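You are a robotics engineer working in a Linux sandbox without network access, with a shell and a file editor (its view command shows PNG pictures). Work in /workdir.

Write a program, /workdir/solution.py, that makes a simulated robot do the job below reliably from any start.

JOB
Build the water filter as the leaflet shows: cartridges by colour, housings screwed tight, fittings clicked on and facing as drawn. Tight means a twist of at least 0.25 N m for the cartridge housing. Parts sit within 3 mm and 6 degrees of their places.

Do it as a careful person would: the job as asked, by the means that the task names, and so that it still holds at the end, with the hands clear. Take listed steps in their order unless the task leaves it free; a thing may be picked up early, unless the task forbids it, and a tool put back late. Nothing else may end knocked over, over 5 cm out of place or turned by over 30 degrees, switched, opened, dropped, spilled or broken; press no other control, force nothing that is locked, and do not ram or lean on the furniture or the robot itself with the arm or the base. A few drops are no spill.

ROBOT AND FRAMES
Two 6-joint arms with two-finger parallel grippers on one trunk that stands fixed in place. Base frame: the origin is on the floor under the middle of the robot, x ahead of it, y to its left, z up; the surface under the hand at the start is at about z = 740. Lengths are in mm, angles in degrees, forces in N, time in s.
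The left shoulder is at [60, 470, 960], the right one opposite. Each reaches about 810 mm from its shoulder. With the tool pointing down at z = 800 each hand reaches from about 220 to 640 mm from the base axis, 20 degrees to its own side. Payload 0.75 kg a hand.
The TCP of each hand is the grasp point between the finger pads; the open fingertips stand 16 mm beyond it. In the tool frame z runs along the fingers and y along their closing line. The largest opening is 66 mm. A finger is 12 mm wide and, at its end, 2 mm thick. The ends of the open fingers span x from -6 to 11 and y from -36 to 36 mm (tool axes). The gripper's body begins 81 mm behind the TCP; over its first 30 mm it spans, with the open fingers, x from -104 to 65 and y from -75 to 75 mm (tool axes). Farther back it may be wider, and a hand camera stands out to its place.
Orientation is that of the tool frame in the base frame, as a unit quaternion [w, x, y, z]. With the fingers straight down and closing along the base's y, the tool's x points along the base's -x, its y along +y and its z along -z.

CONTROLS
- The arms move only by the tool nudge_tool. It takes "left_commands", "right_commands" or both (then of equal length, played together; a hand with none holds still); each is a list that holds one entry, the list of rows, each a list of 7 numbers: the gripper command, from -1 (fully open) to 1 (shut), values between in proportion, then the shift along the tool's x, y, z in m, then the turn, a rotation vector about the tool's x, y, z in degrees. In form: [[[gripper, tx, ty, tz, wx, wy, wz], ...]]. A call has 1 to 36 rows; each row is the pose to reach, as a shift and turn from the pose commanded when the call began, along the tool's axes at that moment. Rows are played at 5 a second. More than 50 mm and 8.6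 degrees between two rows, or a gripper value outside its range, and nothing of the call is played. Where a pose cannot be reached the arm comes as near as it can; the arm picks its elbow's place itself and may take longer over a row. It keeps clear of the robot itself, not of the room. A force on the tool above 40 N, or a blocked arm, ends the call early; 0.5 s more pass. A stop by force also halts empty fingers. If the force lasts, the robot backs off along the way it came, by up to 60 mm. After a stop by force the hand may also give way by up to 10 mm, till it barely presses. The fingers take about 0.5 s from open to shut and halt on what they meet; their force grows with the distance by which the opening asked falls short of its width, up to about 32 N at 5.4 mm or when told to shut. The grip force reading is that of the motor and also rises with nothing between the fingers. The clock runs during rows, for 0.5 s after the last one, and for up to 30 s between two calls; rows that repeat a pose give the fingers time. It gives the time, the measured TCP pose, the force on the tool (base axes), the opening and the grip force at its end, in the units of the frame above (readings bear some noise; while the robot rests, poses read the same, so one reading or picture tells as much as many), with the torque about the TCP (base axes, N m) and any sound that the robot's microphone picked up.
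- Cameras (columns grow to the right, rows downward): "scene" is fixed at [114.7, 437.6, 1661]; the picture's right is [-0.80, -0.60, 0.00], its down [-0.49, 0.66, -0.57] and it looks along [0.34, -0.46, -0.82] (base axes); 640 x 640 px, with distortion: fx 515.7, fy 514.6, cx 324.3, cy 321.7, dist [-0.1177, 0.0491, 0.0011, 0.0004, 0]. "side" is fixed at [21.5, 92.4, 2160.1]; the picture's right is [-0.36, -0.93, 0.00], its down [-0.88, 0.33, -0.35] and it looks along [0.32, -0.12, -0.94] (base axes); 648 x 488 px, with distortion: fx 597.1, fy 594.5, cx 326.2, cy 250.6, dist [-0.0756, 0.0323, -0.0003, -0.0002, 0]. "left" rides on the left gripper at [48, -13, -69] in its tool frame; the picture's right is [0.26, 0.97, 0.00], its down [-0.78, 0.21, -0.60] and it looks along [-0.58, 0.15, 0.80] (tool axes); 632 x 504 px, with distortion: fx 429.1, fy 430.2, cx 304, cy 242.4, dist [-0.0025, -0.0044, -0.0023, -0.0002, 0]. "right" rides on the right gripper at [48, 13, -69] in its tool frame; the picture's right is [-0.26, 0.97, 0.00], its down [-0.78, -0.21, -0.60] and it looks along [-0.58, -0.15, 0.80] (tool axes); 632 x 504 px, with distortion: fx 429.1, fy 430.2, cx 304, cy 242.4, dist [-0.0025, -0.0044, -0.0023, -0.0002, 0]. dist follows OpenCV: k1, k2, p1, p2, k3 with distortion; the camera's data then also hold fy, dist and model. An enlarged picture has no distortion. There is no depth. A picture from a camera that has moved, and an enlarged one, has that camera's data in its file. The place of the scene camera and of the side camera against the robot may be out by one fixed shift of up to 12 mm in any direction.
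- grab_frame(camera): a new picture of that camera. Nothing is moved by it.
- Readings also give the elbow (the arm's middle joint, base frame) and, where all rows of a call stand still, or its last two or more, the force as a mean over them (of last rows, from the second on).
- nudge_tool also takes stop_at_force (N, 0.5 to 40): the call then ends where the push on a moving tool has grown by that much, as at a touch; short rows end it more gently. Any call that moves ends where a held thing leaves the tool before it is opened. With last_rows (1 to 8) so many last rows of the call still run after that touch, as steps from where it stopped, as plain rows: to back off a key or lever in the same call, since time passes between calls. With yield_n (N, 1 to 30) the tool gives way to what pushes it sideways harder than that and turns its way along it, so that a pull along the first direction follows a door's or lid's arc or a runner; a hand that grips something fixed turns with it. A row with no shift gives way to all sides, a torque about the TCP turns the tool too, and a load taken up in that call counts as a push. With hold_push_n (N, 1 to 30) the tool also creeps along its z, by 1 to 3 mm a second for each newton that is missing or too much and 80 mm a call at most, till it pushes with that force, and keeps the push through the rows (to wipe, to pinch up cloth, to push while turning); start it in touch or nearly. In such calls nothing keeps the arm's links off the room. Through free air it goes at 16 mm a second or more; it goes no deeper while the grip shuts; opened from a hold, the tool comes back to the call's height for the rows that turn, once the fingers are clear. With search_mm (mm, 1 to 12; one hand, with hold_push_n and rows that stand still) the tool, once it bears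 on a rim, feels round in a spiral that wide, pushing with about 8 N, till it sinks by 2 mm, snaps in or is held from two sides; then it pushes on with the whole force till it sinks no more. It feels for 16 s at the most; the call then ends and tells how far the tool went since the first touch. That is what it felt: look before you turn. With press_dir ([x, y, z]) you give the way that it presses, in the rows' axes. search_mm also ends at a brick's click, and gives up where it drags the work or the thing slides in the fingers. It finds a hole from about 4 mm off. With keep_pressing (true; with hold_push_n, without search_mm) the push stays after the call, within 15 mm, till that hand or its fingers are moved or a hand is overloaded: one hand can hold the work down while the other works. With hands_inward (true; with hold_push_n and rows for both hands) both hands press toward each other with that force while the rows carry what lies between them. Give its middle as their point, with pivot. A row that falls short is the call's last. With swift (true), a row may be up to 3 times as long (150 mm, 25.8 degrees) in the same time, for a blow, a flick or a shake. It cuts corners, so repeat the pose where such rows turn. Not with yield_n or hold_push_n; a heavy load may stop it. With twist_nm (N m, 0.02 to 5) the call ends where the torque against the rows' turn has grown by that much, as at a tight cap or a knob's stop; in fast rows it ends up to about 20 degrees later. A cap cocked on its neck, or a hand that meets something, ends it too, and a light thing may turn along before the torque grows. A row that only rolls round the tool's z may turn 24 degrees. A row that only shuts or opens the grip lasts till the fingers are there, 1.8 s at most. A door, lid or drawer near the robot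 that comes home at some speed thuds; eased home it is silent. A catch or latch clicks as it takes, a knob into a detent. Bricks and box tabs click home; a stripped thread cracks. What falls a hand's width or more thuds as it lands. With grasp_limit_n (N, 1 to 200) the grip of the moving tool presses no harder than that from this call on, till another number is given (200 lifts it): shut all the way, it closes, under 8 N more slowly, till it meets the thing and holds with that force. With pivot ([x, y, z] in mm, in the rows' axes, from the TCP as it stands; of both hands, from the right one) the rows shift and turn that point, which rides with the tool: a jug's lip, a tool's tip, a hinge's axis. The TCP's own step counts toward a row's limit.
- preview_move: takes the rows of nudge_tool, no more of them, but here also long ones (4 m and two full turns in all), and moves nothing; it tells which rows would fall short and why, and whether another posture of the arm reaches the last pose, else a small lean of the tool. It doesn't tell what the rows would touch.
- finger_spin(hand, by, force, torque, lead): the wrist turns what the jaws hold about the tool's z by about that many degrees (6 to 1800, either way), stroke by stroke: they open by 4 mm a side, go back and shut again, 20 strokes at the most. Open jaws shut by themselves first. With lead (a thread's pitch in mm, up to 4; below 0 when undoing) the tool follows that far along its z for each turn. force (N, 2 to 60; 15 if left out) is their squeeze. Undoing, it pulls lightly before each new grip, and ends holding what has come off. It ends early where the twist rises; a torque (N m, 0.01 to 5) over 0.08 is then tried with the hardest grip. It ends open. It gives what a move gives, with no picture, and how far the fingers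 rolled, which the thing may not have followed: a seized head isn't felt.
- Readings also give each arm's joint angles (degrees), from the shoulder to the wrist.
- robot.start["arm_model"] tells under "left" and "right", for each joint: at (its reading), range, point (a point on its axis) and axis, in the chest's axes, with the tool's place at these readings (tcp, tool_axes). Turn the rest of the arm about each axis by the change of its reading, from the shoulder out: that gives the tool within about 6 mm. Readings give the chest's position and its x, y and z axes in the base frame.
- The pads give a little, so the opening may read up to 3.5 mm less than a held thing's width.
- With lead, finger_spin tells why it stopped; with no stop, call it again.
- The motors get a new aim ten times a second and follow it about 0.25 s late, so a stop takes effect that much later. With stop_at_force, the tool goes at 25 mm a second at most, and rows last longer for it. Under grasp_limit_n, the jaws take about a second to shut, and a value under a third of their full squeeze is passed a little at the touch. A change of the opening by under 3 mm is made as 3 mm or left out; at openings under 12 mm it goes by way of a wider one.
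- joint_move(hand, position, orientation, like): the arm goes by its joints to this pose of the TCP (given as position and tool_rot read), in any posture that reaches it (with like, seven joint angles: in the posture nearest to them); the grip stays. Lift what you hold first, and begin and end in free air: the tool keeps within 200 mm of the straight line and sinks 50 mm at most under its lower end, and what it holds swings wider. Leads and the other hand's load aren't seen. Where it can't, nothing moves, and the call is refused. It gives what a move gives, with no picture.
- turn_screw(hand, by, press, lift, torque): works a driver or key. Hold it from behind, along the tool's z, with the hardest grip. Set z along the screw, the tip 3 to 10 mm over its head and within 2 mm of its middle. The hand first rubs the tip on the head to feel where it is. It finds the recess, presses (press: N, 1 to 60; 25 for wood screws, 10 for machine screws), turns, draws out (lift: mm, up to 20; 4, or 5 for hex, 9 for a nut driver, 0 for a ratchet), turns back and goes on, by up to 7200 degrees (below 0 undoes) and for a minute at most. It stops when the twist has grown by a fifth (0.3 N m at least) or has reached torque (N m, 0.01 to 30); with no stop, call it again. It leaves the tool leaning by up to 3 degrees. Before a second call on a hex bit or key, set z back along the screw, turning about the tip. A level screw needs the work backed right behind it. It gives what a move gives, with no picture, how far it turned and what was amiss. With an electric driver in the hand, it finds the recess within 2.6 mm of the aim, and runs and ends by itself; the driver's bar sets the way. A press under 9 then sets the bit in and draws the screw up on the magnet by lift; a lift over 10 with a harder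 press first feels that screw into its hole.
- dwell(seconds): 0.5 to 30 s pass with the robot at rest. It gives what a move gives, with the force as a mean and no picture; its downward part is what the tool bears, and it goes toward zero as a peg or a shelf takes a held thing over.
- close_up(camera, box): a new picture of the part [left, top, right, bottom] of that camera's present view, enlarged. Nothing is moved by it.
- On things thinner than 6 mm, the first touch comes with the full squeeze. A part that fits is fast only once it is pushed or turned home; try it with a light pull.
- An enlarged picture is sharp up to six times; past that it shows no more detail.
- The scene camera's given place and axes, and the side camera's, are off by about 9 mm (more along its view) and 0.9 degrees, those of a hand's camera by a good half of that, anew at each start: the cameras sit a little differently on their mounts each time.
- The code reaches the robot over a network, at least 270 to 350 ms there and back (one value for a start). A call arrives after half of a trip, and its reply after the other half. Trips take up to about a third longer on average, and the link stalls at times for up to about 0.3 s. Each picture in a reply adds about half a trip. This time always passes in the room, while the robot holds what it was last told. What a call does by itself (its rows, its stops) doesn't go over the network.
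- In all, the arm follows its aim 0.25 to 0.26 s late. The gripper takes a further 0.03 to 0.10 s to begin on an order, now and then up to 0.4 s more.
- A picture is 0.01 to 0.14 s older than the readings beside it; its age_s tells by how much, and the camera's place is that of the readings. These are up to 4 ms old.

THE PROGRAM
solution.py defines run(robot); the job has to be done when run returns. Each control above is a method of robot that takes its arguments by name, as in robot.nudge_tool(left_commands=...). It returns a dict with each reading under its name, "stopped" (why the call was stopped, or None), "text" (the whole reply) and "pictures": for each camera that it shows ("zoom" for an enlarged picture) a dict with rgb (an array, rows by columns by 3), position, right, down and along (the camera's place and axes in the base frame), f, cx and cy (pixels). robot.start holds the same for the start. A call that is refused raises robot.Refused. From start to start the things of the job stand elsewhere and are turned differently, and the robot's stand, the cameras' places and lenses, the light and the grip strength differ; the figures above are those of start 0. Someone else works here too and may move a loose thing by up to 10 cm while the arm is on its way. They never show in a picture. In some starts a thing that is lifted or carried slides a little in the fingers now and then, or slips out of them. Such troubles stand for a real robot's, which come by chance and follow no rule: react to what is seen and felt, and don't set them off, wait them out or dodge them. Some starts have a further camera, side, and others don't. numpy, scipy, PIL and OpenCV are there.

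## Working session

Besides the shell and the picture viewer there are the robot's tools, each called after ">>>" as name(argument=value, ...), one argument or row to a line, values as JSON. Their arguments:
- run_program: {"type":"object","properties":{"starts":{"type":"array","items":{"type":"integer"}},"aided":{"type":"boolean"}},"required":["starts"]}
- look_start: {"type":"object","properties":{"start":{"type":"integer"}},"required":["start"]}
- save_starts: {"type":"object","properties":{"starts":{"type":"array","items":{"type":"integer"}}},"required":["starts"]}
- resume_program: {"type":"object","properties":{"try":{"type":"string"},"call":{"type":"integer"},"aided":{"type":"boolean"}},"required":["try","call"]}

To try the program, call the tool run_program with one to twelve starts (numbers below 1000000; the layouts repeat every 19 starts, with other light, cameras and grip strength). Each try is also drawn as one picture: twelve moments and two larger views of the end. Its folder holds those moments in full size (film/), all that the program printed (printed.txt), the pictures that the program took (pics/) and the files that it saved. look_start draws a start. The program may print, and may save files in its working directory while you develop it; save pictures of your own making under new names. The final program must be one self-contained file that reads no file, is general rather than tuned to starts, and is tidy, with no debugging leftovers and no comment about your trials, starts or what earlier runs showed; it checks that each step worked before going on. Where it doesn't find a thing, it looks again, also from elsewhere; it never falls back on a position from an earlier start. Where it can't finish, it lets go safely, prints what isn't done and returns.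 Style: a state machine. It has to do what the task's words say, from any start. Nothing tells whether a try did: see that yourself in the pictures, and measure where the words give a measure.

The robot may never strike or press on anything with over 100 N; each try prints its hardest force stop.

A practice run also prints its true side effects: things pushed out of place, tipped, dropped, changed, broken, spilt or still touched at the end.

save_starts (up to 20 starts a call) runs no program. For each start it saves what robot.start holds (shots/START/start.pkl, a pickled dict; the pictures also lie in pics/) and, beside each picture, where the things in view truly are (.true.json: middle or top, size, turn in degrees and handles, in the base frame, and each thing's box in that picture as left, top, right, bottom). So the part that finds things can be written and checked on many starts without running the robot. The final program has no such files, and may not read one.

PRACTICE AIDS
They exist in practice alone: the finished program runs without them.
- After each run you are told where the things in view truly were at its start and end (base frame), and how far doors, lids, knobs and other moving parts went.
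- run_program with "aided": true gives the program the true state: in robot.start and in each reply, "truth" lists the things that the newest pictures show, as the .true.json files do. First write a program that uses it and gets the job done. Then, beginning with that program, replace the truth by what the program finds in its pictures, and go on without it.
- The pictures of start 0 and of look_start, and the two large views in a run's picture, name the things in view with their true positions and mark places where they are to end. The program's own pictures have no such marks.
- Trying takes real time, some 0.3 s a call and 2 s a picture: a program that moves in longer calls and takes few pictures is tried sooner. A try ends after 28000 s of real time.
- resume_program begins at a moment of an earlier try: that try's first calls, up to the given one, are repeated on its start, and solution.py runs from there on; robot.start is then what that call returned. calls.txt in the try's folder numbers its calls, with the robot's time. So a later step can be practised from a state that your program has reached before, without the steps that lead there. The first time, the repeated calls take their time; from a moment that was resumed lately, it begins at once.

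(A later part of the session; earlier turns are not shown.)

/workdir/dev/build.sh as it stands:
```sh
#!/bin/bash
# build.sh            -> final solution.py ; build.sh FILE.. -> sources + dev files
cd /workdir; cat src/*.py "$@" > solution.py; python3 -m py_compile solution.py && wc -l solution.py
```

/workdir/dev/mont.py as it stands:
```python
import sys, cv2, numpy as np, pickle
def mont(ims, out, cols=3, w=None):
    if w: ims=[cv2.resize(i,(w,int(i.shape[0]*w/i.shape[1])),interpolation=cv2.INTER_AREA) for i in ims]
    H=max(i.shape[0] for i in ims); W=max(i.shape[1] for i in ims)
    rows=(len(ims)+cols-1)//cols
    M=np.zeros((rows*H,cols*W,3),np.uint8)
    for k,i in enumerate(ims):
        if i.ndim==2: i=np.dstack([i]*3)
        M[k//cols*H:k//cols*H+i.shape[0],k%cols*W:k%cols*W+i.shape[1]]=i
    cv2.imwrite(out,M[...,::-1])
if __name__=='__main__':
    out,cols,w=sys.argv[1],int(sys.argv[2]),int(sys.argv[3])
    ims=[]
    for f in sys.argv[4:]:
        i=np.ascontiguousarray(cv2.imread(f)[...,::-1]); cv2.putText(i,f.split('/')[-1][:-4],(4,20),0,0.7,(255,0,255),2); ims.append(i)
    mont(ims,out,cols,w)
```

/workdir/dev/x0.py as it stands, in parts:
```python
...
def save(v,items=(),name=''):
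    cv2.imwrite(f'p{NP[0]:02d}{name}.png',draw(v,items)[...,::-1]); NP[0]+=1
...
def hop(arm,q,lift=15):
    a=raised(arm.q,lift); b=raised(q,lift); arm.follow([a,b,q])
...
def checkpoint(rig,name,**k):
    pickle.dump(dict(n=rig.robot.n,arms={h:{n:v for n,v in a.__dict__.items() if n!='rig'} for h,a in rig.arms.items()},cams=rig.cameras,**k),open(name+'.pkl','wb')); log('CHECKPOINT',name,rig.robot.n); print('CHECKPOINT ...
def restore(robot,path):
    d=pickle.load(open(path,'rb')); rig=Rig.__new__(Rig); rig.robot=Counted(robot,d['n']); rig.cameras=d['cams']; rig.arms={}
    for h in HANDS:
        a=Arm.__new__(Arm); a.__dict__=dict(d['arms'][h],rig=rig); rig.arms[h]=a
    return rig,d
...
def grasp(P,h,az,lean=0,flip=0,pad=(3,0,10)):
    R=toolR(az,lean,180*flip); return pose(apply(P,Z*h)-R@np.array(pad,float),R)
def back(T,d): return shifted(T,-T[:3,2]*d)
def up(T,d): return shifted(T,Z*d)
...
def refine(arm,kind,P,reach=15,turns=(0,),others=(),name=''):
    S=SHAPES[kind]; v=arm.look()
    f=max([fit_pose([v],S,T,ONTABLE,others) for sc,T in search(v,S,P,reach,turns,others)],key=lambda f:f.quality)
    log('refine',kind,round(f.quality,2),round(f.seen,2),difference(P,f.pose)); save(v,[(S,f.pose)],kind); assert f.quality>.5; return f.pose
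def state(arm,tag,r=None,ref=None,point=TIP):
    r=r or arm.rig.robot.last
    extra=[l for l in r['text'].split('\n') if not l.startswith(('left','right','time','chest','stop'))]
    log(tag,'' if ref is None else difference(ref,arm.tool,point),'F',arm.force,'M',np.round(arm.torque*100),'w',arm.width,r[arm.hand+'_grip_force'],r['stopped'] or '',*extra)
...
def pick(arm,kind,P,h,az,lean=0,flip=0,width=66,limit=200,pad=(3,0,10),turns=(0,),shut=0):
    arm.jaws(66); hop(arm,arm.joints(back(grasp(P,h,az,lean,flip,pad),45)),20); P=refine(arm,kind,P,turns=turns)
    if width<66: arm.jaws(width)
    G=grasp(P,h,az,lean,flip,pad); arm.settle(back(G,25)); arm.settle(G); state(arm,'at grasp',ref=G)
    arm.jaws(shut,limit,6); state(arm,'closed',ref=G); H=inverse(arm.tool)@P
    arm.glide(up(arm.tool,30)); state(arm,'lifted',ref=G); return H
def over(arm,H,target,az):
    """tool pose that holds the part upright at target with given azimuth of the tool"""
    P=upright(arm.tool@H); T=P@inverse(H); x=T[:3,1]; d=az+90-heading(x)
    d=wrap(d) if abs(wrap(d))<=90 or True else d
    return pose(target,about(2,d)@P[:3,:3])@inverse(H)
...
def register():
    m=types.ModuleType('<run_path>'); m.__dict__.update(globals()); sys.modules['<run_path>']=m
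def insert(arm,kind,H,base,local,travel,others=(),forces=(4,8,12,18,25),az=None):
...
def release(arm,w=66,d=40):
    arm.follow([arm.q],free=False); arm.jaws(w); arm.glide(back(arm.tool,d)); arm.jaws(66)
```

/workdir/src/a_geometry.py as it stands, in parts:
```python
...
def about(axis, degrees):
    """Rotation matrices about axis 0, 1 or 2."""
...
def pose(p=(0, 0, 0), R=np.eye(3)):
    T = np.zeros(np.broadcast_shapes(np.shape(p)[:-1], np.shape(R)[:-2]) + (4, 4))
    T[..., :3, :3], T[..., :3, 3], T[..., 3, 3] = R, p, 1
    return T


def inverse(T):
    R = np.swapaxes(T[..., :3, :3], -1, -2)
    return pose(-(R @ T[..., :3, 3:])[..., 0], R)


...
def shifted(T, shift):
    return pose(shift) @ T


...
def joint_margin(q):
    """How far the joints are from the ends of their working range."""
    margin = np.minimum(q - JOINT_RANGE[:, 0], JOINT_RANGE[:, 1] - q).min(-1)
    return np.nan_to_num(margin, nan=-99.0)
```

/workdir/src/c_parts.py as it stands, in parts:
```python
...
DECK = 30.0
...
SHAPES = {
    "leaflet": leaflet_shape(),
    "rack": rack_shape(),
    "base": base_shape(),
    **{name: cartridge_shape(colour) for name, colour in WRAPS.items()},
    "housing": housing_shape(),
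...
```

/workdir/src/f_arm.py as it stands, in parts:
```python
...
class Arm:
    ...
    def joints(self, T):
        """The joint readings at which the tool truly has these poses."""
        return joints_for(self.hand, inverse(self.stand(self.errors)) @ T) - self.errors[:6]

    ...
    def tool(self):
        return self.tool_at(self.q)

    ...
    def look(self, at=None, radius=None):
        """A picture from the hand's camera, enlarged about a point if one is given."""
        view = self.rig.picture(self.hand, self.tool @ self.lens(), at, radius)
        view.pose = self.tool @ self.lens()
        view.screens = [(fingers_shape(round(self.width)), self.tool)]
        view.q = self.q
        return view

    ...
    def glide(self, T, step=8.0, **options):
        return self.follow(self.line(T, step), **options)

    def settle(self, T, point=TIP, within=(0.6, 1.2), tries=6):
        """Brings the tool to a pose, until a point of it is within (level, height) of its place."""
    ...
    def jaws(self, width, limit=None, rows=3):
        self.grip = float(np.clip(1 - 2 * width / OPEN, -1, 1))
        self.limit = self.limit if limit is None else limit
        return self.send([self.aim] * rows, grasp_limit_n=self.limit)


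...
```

View /workdir/v/a.png

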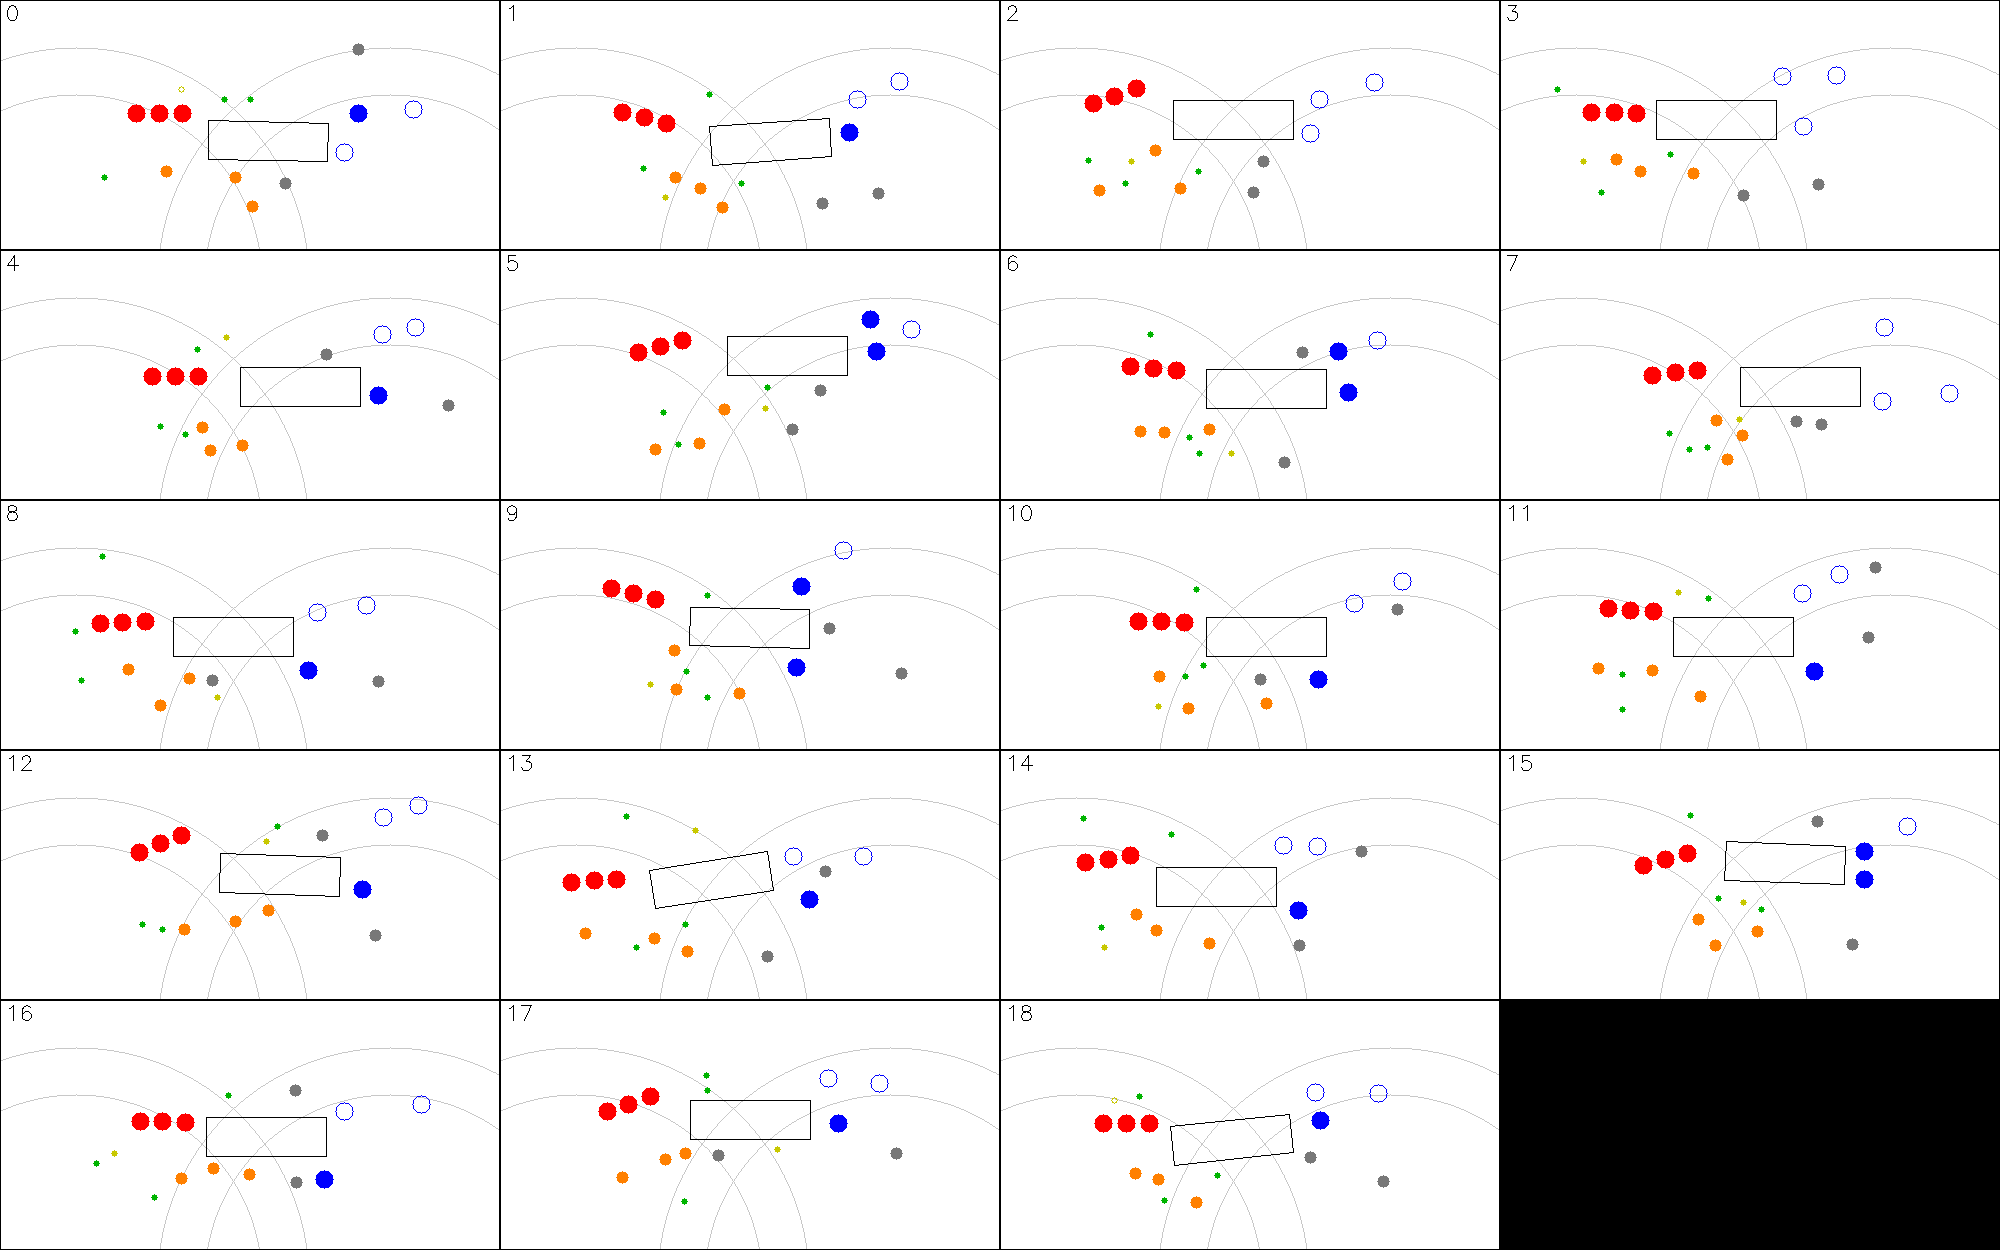

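```bash
cd /workdir
cat > dev/x1.py <<'EOF'
def run(robot):
    register(); rig,d=restore(robot,'/workdir/runs/012_start1/cal.pkl'); base=d['base']; arm=rig.arms['right']; PARK=np.array([20,-25,105,0,90,10.])
    hop(arm,PARK,10); arm=rig.arms['left']; S=SHAPES['seal']
    P=pose([562,333,764]); H=pick(arm,'seal',P,3,-13,25,width=63,pad=(3,0,14),shut=53); v=arm.look(); save(v,[]); save(v,[(S,arm.tool@H)])
    checkpoint(rig,'seal',base=base,H=H)
    T,H,base=insert(arm,'seal',H,base,np.array([-84,0,DECK]),14.6,forces=()); save(arm.look()); release(arm,63); v=arm.look(); save(v); save(v,[(S,base@pose([-84,0,DECK]))])
    checkpoint(rig,'sealed',base=base)
EOF
dev/build.sh dev/x0.py dev/x1.py
```

```text
1004 solution.py
```

>>> resume_program(
  try="012_start1",
  call=35,
)

```text
start 1: the program ran to its end; ended at 173 s after 40 calls; force stops 0; side effects: none; picture: runs/017_start1/film.png
truly, at the start (base frame, mm): water filter base middle [475.0, -112.0, 770.0], turned -86.0 degrees; housing seal middle [562.0, 333.0, 766.0], turned -103.0 degrees; sediment cartridge middle [334.0, 100.0, 782.0], turned 41.0 degrees; cartridge plug middle [616.0, 71.0, 750.0], turned 173.0 degrees; housing seal middle [547.0, 267.0, 766.0], turned -103.0 degrees; carbon cartridge middle [278.0, 32.0, 782.0], turned -9.0 degrees; cartridge plug middle [395.0, 271.0, 750.0], turned 67.0 degrees; housing seal middle [531.0, 201.0, 766.0], turned -103.0 degrees; resin cartridge middle [367.0, 174.0, 782.0], turned -112.0 degrees; cartridge plug middle [351.0, -23.0, 750.0], turned -143.0 degrees; inlet strainer middle [307.0, 203.0, 751.0], turned -156.0 degrees; chrome collar middle [320.0, -436.0, 744.0], turned 66.0 degrees; chrome collar middle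 [290.0, -268.0, 744.0], turned -60.0 degrees; cartridge housing middle [603.0, -371.0, 768.0], turned -92.0 degrees; cartridge housing middle [655.0, -497.0, 768.0], turned -160.0 degrees; cartridge housing middle [502.0, -347.0, 796.0], turned -96.0 degrees
truly, at the end (base frame, mm): water filter base middle [475.0, -112.0, 770.0], turned -86.0 degrees; housing seal middle [564.0, 334.0, 766.0], turned -104.0 degrees; sediment cartridge middle [334.0, 100.0, 782.0], turned 41.0 degrees; cartridge plug middle [616.0, 71.0, 750.0], turned 173.0 degrees; housing seal middle [547.0, 267.0, 766.0], turned -103.0 degrees; carbon cartridge middle [278.0, 32.0, 782.0], turned -9.0 degrees; cartridge plug middle [395.0, 271.0, 750.0], turned 67.0 degrees; housing seal middle [531.0, 201.0, 766.0], turned -103.0 degrees; resin cartridge middle [367.0, 174.0, 782.0], turned -112.0 degrees; cartridge plug middle [351.0, -23.0, 750.0], turned -143.0 degrees; inlet strainer middle [307.0, 203.0, 751.0], turned -156.0 degrees; chrome collar middle [320.0, -436.0, 744.0], turned 66.0 degrees; chrome collar middle [290.0, -268.0, 744.0], turned -60.0 degrees; cartridge housing middle [603.0, -371.0, 768.0], turned -92.0 degrees; cartridge housing middle [655.0, -497.0, 768.0], turned -160.0 degrees; cartridge housing middle [502.0, -347.0, 796.0], turned -96.0 degrees
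CHECKPOINT seal 48
CHECKPOINT sealed 75
```

```bash
cd /workdir && d=$(ls -d runs/*|tail -1); cat $d/log.txt; python3 dev/mont.py v/a.png 3 632 $d/p*.png
```

```text
refine seal 0.98 1.0 [ 5.5 -4.2 -0.2  0.   0.1  0. ]
at grasp [-0.4  0.1  0.7 -0.2 -0.4 -0.1] F [-5.2  0.9  2.7] M [ 4. 20.  5.] w 63.0 0.1 
closed [ 0.9  0.3  0.8 -0.1 -0.6 -0.2] F [-6.   2.3  2.3] M [-2.  5.  1.] w 53.1 1.3 
lifted [ 1.6  1.2 29.3  0.1 -0.5 -0.1] F [ 0.   1.3 -4.4] M [ -4. -12.   1.] w 53.0 0.1 
CHECKPOINT seal 48
inhand seal 0.25 0.93 [ 2.1  0.2  0.3  0.  -1.3 -0. ] base 0.88 0.22 [-0.4  0.3 -0.8 -0.1  0.2 -0.2]
inhand seal 0.4 0.93 [ 1.9 -2.2 -4.7 -0.8 -1.8  0. ] base 0.89 0.27 [-0.   0.   0.5  0.  -0.1 -0. ]
hover [ 0.2  0.8 15.   0.3  0.   0.2] F [-0.5  1.1  1.9] M [ 8. 18.  0.] w 53.0 0.1 
z13 [-1.1 -0.5 12.4  0.1  0.2 -0.4] F [-0.5  0.9  1.5] M [15.  4. -2.] w 53.0 0.0 
z9 [ 0.4 -0.4  9.5 -0.  -0.2 -0. ] F [ 1.6 -3.1  2.6] M [14. 15.  0.] w 53.0 0.1 
z5 [-0.2  0.6  3.6  0.2  0.1  0.1] F [-2.7  3.1  2.6] M [16.  9. -4.] w 53.0 0.1 
z1 [ 0.1 -0.5  1.3 -0.  -0.1  0. ] F [ 1.8 -1.5  1.1] M [14.  8. -3.] w 53.0 0.0 
z0 [ 0.1 -0.2 -1.2  0.   0.   0. ] F [-0.4 -1.1  1.9] M [17.  7. -1.] w 53.0 0.0 
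inhand seal 0.29 0.93 [ 0.3 -0.1 -1.2 -0.2 -0.3 -0. ] base 0.86 0.27 [ 0.2 -0.  -0.3  0.   0.1  0.1]
part in base [ 0.3  0.4 -2.2]
CHECKPOINT sealed 75
```

View /workdir/v/a.png

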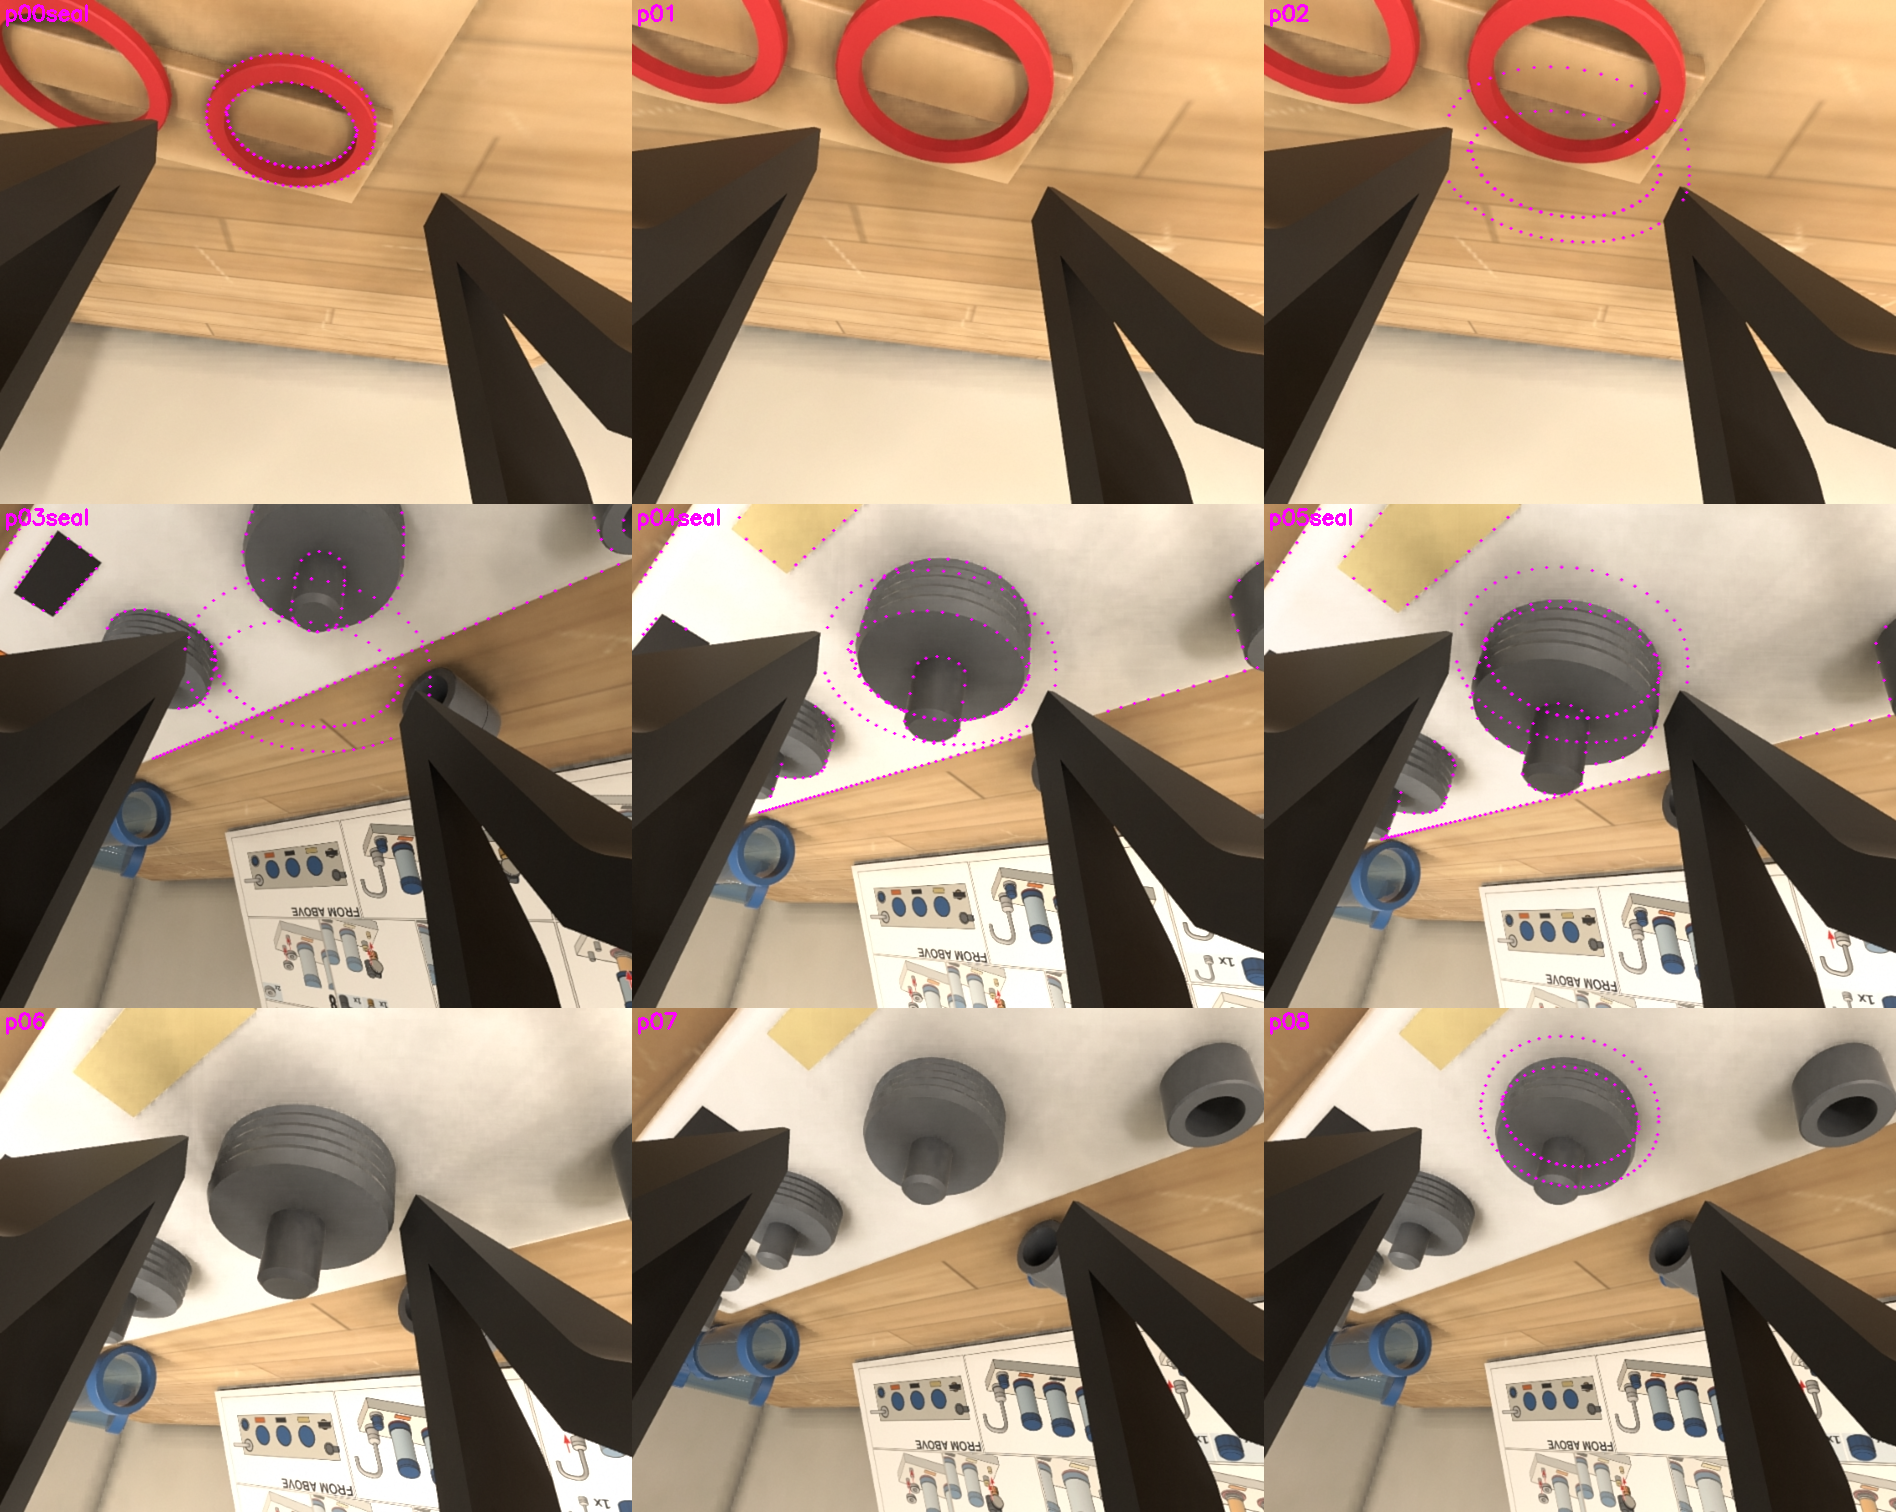

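```bash
cd /workdir && cat > dev/x1.py <<'EOF'
def run(robot):
    register(); rig,d=restore(robot,'/workdir/runs/012_start1/cal.pkl'); base=d['base']; arm=rig.arms['right']; PARK=np.array([20,-25,105,0,90,10.])
    hop(arm,PARK,10); arm=rig.arms['left']; S=SHAPES['seal']
    P=pose([562,333,764]); az=-13; lean=15
    hop(arm,arm.joints(back(grasp(P,2.3,az,lean,0,(3,0,9)),45)),20); P=refine(arm,'seal',P); checkpoint(rig,'over',base=base,P=P)
    for w in (54,52,49,45):
        G=grasp(P,2.3,az,lean,0,(3,0,9)); arm.jaws(63); arm.settle(back(G,25)); arm.settle(G); arm.jaws(w,200,4); state(arm,f'closed {w}',ref=G); H=inverse(arm.tool)@P
        arm.glide(up(G,20)); state(arm,'up',ref=G); v=arm.look(); save(v,[(S,arm.tool@H)])
        arm.glide(up(G,.5)); arm.jaws(63); arm.glide(back(G,30)); P=refine(arm,'seal',P)
    G=grasp(P,2.3,az+90,0,0,(3,0,10)); G=G if joint_margin(arm.joints(G))>0 else grasp(P,2.3,az+90,0,1,(3,0,10))
    G=shifted(G,about(2,az)@np.array([-24.8,0,0])); arm.jaws(20); hop(arm,arm.joints(up(G,30)),5); arm.settle(G); arm.jaws(0,10,6); state(arm,'wall',ref=G); H=inverse(arm.tool)@P
    arm.glide(up(G,20)); state(arm,'up',ref=G); v=arm.look(); save(v,[(S,arm.tool@H)])
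EOF
dev/build.sh dev/x0.py dev/x1.py
```

```text
1009 solution.py
```

>>> resume_program(
  try="012_start1",
  call=35,
)

```text
start 1: the program crashed; ended at 222 s after 75 calls; force stops 0; side effects: none; picture: runs/018_start1/film.png
truly, at the start (base frame, mm): water filter base middle [475.0, -112.0, 770.0], turned -86.0 degrees; housing seal middle [562.0, 333.0, 766.0], turned -103.0 degrees; sediment cartridge middle [334.0, 100.0, 782.0], turned 41.0 degrees; cartridge plug middle [616.0, 71.0, 750.0], turned 173.0 degrees; housing seal middle [547.0, 267.0, 766.0], turned -103.0 degrees; carbon cartridge middle [278.0, 32.0, 782.0], turned -9.0 degrees; cartridge plug middle [395.0, 271.0, 750.0], turned 67.0 degrees; housing seal middle [531.0, 201.0, 766.0], turned -103.0 degrees; resin cartridge middle [367.0, 174.0, 782.0], turned -112.0 degrees; cartridge plug middle [351.0, -23.0, 750.0], turned -143.0 degrees; inlet strainer middle [307.0, 203.0, 751.0], turned -156.0 degrees; chrome collar middle [320.0, -436.0, 744.0], turned 66.0 degrees; chrome collar middle [290.0, -268.0, 744.0], turned -60.0 degrees; cartridge housing middle [603.0, -371.0, 768.0], turned -92.0 degrees; cartridge housing middle [655.0, -497.0, 768.0], turned -160.0 degrees; cartridge housing middle [502.0, -347.0, 796.0], turned -96.0 degrees
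truly, at the end (base frame, mm): water filter base middle [475.0, -112.0, 770.0], turned -86.0 degrees; housing seal middle [569.0, 329.0, 764.0], turned -114.0 degrees; sediment cartridge middle [334.0, 100.0, 782.0], turned 41.0 degrees; cartridge plug middle [616.0, 71.0, 750.0], turned 173.0 degrees; housing seal middle [568.0, 254.0, 766.0], turned -108.0 degrees; carbon cartridge middle [278.0, 32.0, 782.0], turned -9.0 degrees; cartridge plug middle [395.0, 271.0, 750.0], turned 67.0 degrees; housing seal middle [545.0, 191.0, 766.0], turned -115.0 degrees; resin cartridge middle [367.0, 174.0, 782.0], turned -112.0 degrees; cartridge plug middle [351.0, -23.0, 750.0], turned -143.0 degrees; inlet strainer middle [307.0, 203.0, 751.0], turned -156.0 degrees; chrome collar middle [320.0, -436.0, 744.0], turned 66.0 degrees; chrome collar middle [290.0, -268.0, 744.0], turned -60.0 degrees; cartridge housing middle [603.0, -371.0, 768.0], turned -92.0 degrees; cartridge housing middle [655.0, -497.0, 768.0], turned -160.0 degrees; cartridge housing middle [502.0, -347.0, 796.0], turned -96.0 degrees
CHECKPOINT over 38
Traceback (most recent call last):
  File "solution.py", line 1006, in run
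    arm.glide(up(G,.5)); arm.jaws(63); arm.glide(back(G,30)); P=refine(arm,'seal',P)
                                                                ~~~~~~^^^^^^^^^^^^^^
  File "solution.py", line 954, in refine
    log('refine',kind,round(f.quality,2),round(f.seen,2),difference(P,f.pose)); save(v,[(S,f.pose)],kind); assert f.quality>.5; return f.pose
                                                                                                                  ^^^^^^^^^^^^
AssertionError
```

```bash
cd /workdir && d=$(ls -d runs/*|tail -1); cat $d/log.txt; python3 dev/mont.py v/a.png 4 480 $d/p*.png
```

```text
refine seal 0.98 1.0 [ 5.6 -4.2  0.   0.   0.   0. ]
CHECKPOINT over 38
closed 54 [ 2.4 -1.4  4.8 -0.1 -0.6 -0.1] F [-3.3  0.5 17.5] M [-11. -12.   6.] w 55.0 3.4 
up [-5.   4.1  4.6  0.6  1.7  0.1] F [ 2.5 -0.5 -3.4] M [ -6. -18.   7.] w 54.1 0.2 stopped in row 4 (left hand): the held thing left the tool; the commanded pose is now the measured one
refine seal 0.98 1.0 [ 0.9 -0.3 -0.4  0.   0.1  0. ]
closed 52 [ 2.9 -1.5  5.3 -0.2 -0.7 -0.3] F [-2.7 -1.6 20.6] M [-4.  0. -2.] w 52.6 3.5 
up [-6.1  5.6  4.2  0.7  2.   0.2] F [ 0.3 -1.2 -2.9] M [-12. -14.   4.] w 52.0 1.0 stopped in row 4 (left hand): the held thing left the tool; the commanded pose is now the measured one
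refine seal 0.98 1.0 [ 3.6 -1.3 -0.5  0.   0.  -0. ]
closed 49 [ 2.2 -4.1  4.3 -0.3 -0.6  0.1] F [-1.7  1.3 20.7] M [-42.  33.  -8.] w 49.3 0.2 
up [-6.4  1.5  2.3  0.7  1.9  0. ] F [ 8.9 -2.7 -3.3] M [ 5. -4.  1.] w 48.6 0.4 
refine seal 0.57 1.0 [ 1.5 -1.9 -0.4 -0.  -0.  -0.1]
closed 45 [ 1.9 -4.1  2.7 -0.4 -0.5  0.3] F [-5.   0.1 12.7] M [-34.  -8.  -9.] w 45.0 1.2 
up [-2.1  0.7 10.8  0.1  0.7  0.4] F [ 9.1 -2.6 -3.8] M [ -3. -15.   3.] w 44.6 0.3 
refine seal 0.45 1.0 [-0.7 -0.7 -0.5 -0.  -0.   0. ]
```

View /workdir/v/a.png

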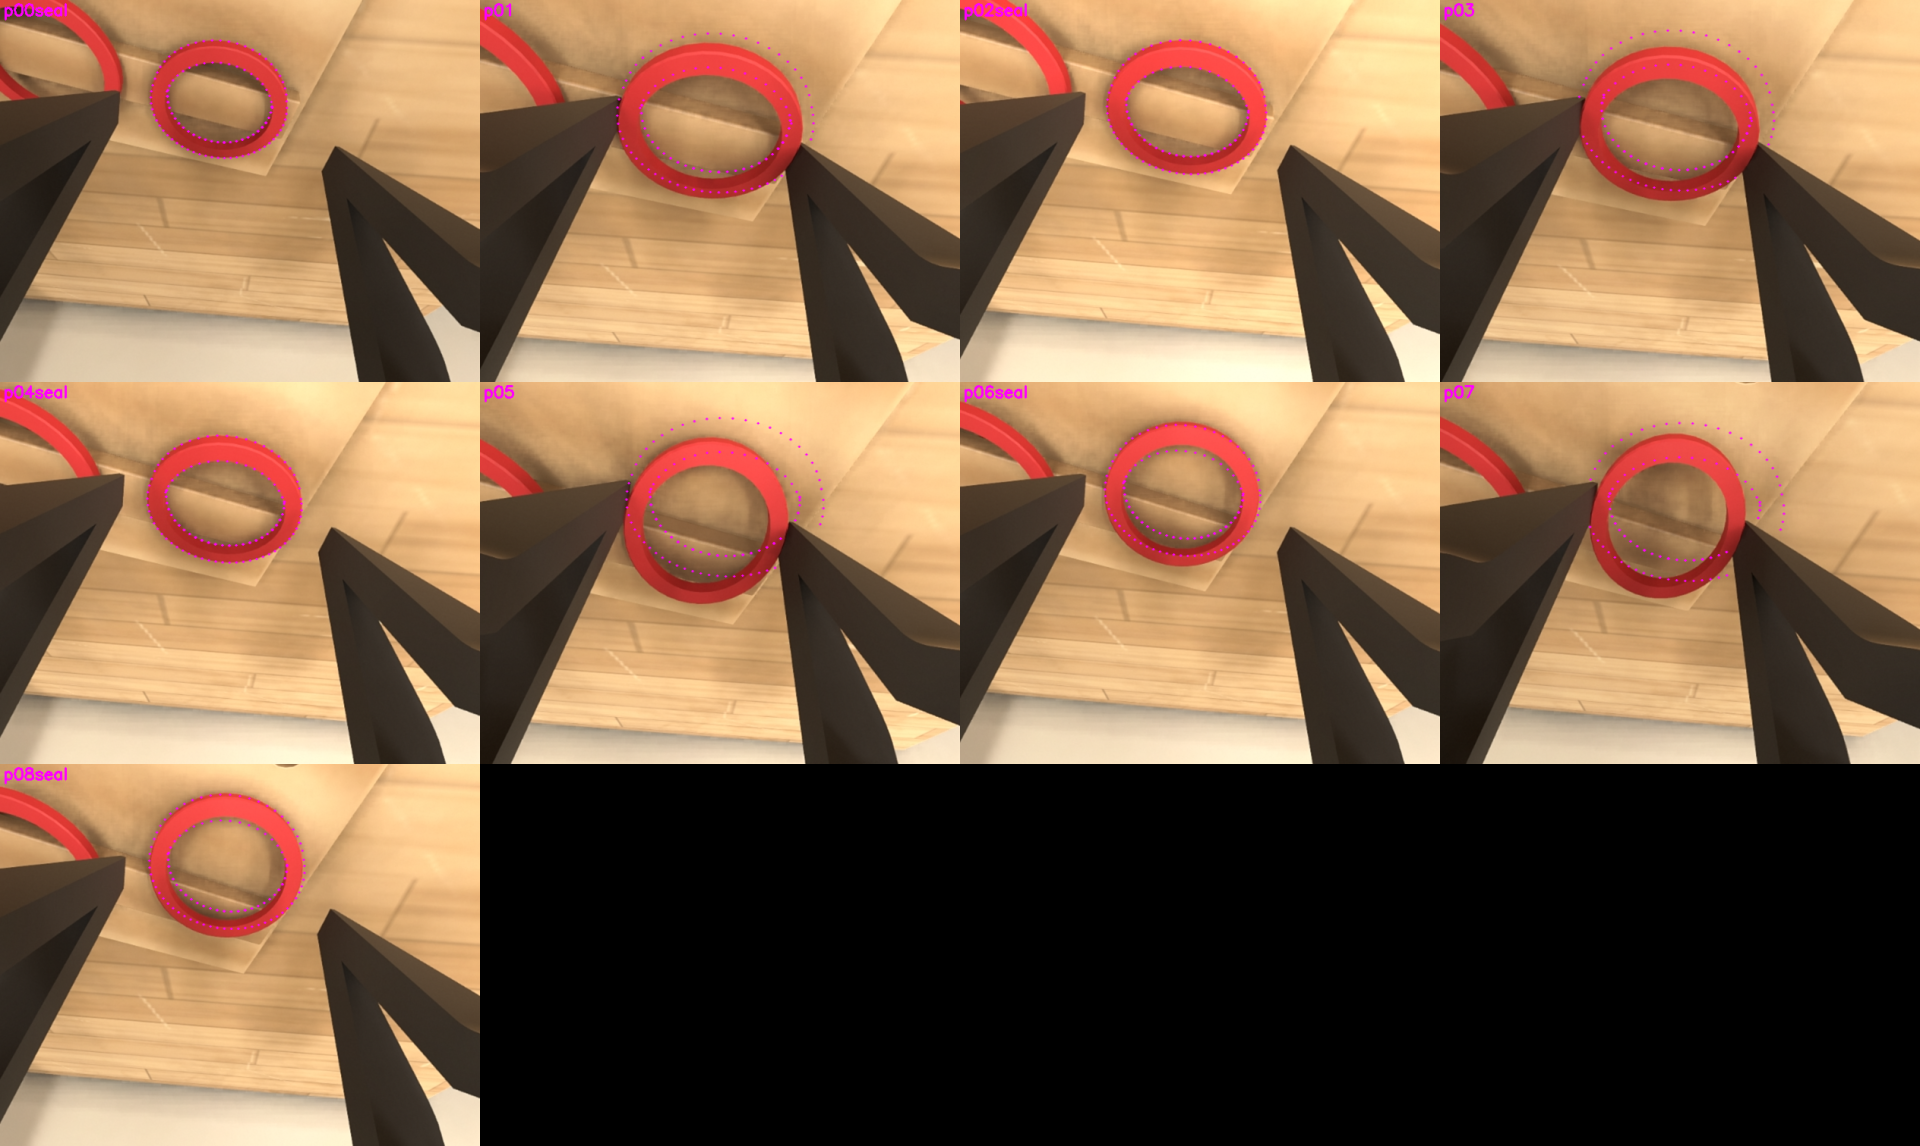

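```bash
cd /workdir && cat > dev/x1.py <<'EOF'
def run(robot):
    register(); rig,d=restore(robot,'/workdir/runs/018_start1/over.pkl'); base=d['base']; P=d['P']; arm=rig.arms['left']; S=SHAPES['seal']
    az=-13-65; lean=0
    for w in (54.5,53,50,45):
        G=grasp(P,2.3,az,lean,0,(3,0,10)); arm.jaws(63); arm.glide(back(G,25)); arm.settle(G); arm.jaws(w,200,4); state(arm,f'closed {w}',ref=G); H=inverse(arm.tool)@P
        arm.glide(up(G,20)); state(arm,'up',ref=G); v=arm.look(); save(v,[(S,arm.tool@H)])
        arm.settle(up(G,.5)); arm.jaws(63); arm.glide(back(G,30)); P=refine(arm,'seal',P)
    G=grasp(P,2.3,az,0,0,(3,0,12))
    G=shifted(G,G[:3,1]*-24.8*np.sign(G[0,1])); arm.jaws(20); arm.glide(up(G,25)); arm.settle(G); arm.jaws(0,10,6); state(arm,'wall',ref=G); H=inverse(arm.tool)@P
    arm.glide(up(G,20)); state(arm,'up',ref=G); v=arm.look(); save(v,[(S,arm.tool@H)])
EOF
dev/build.sh dev/x0.py dev/x1.py
```

```text
1007 solution.py
```

>>> resume_program(
  try="018_start1",
  call=38,
)

```text
start 1: the program ran to its end; ended at 227 s after 71 calls; force stops 0; side effects: none; picture: runs/019_start1/film.png
truly, at the start (base frame, mm): water filter base middle [475.0, -112.0, 770.0], turned -86.0 degrees; housing seal middle [562.0, 333.0, 766.0], turned -103.0 degrees; sediment cartridge middle [334.0, 100.0, 782.0], turned 41.0 degrees; cartridge plug middle [616.0, 71.0, 750.0], turned 173.0 degrees; housing seal middle [547.0, 267.0, 766.0], turned -103.0 degrees; carbon cartridge middle [278.0, 32.0, 782.0], turned -9.0 degrees; cartridge plug middle [395.0, 271.0, 750.0], turned 67.0 degrees; housing seal middle [531.0, 201.0, 766.0], turned -103.0 degrees; resin cartridge middle [367.0, 174.0, 782.0], turned -112.0 degrees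; cartridge plug middle [351.0, -23.0, 750.0], turned -143.0 degrees; inlet strainer middle [307.0, 203.0, 751.0], turned -156.0 degrees; chrome collar middle [320.0, -436.0, 744.0], turned 66.0 degrees; chrome collar middle [290.0, -268.0, 744.0], turned -60.0 degrees; cartridge housing middle [603.0, -371.0, 768.0], turned -92.0 degrees; cartridge housing middle [655.0, -497.0, 768.0], turned -160.0 degrees; cartridge housing middle [502.0, -347.0, 796.0], turned -96.0 degrees
truly, at the end (base frame, mm): water filter base middle [475.0, -112.0, 770.0], turned -86.0 degrees; housing seal middle [553.0, 332.0, 766.0], turned -107.0 degrees; sediment cartridge middle [334.0, 100.0, 782.0], turned 41.0 degrees; cartridge plug middle [616.0, 71.0, 750.0], turned 173.0 degrees; housing seal middle [551.0, 266.0, 766.0], turned -103.0 degrees; carbon cartridge middle [278.0, 32.0, 782.0], turned -9.0 degrees; cartridge plug middle [395.0, 271.0, 750.0], turned 67.0 degrees; housing seal middle [535.0, 200.0, 766.0], turned -103.0 degrees; resin cartridge middle [367.0, 174.0, 782.0], turned -112.0 degrees; cartridge plug middle [351.0, -23.0, 750.0], turned -143.0 degrees; inlet strainer middle [307.0, 203.0, 751.0], turned -156.0 degrees; chrome collar middle [320.0, -436.0, 744.0], turned 66.0 degrees; chrome collar middle [290.0, -268.0, 744.0], turned -60.0 degrees; cartridge housing middle [603.0, -371.0, 768.0], turned -92.0 degrees; cartridge housing middle [655.0, -497.0, 768.0], turned -160.0 degrees; cartridge housing middle [502.0, -347.0, 796.0], turned -96.0 degrees
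```

```bash
cd /workdir && d=$(ls -d runs/*|tail -1); cat $d/log.txt; python3 dev/mont.py v/a.png 4 480 $d/p*.png
```

```text
closed 54.5 [-0.1 -0.4 -1.  -0.2  0.2 -0.3] F [-3.3  0.   2.5] M [ 6. 11.  1.] w 52.6 0.0 
up [ 0.  -0.1 20.6 -0.1 -0.1 -0.4] F [-0.4  0.5 -4. ] M [ -7. -17.   3.] w 54.6 0.6 
refine seal 0.96 1.0 [ 0.4  1.  -0.3  0.   0.  -0.1]
closed 53 [-0.6  0.9 -1.3  0.1 -0.1  0. ] F [0.  0.1 3. ] M [10.  8. -2.] w 53.1 0.8 
up [-1.3  2.6 17.9 -0.1  0.4  0.1] F [-1.2 -0.6 -0.7] M [ -1. -17.   1.] w 53.1 0.6 
refine seal 0.97 1.0 [-0.1  0.7  0.   0.   0.  -0. ]
closed 50 [ 0.4  0.3  1.   0.  -0.4 -0.1] F [-4.7  1.3  1.3] M [ -3. -16.  -2.] w 50.2 0.2 
up [-2.2  0.7 16.   0.1  0.6 -0. ] F [-1.4 -0.1 -3.6] M [  0. -16.  -1.] w 50.2 0.5 
refine seal 1.0 1.0 [-3.5 -2.   0.1  0.   0.  -0. ]
closed 45 [ 0.3 -0.1  0.4  0.  -0.1  0. ] F [ 4.5 -2.4 -0.1] M [0. 1. 1.] w 45.3 0.9 
up [-0.8 -0.1 19.7  0.1  0.2 -0. ] F [ 0.2  0.4 -3.1] M [ -7. -19.   4.] w 45.1 0.5 
refine seal 1.0 1.0 [-1.2 -1.  -0.1  0.   0.   0. ]
wall [ 2.4 -0.6  2.4 -0.2 -0.5  0. ] F [ 0.   0.  -2.9] M [-6. -7.  6.] w 0.0 0.5 
up [ 2.8 -0.5 22.6 -0.2 -0.9 -0.1] F [ 5.5 -1.8 -3.2] M [ -4. -15.  -1.] w 0.0 1.1 
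```

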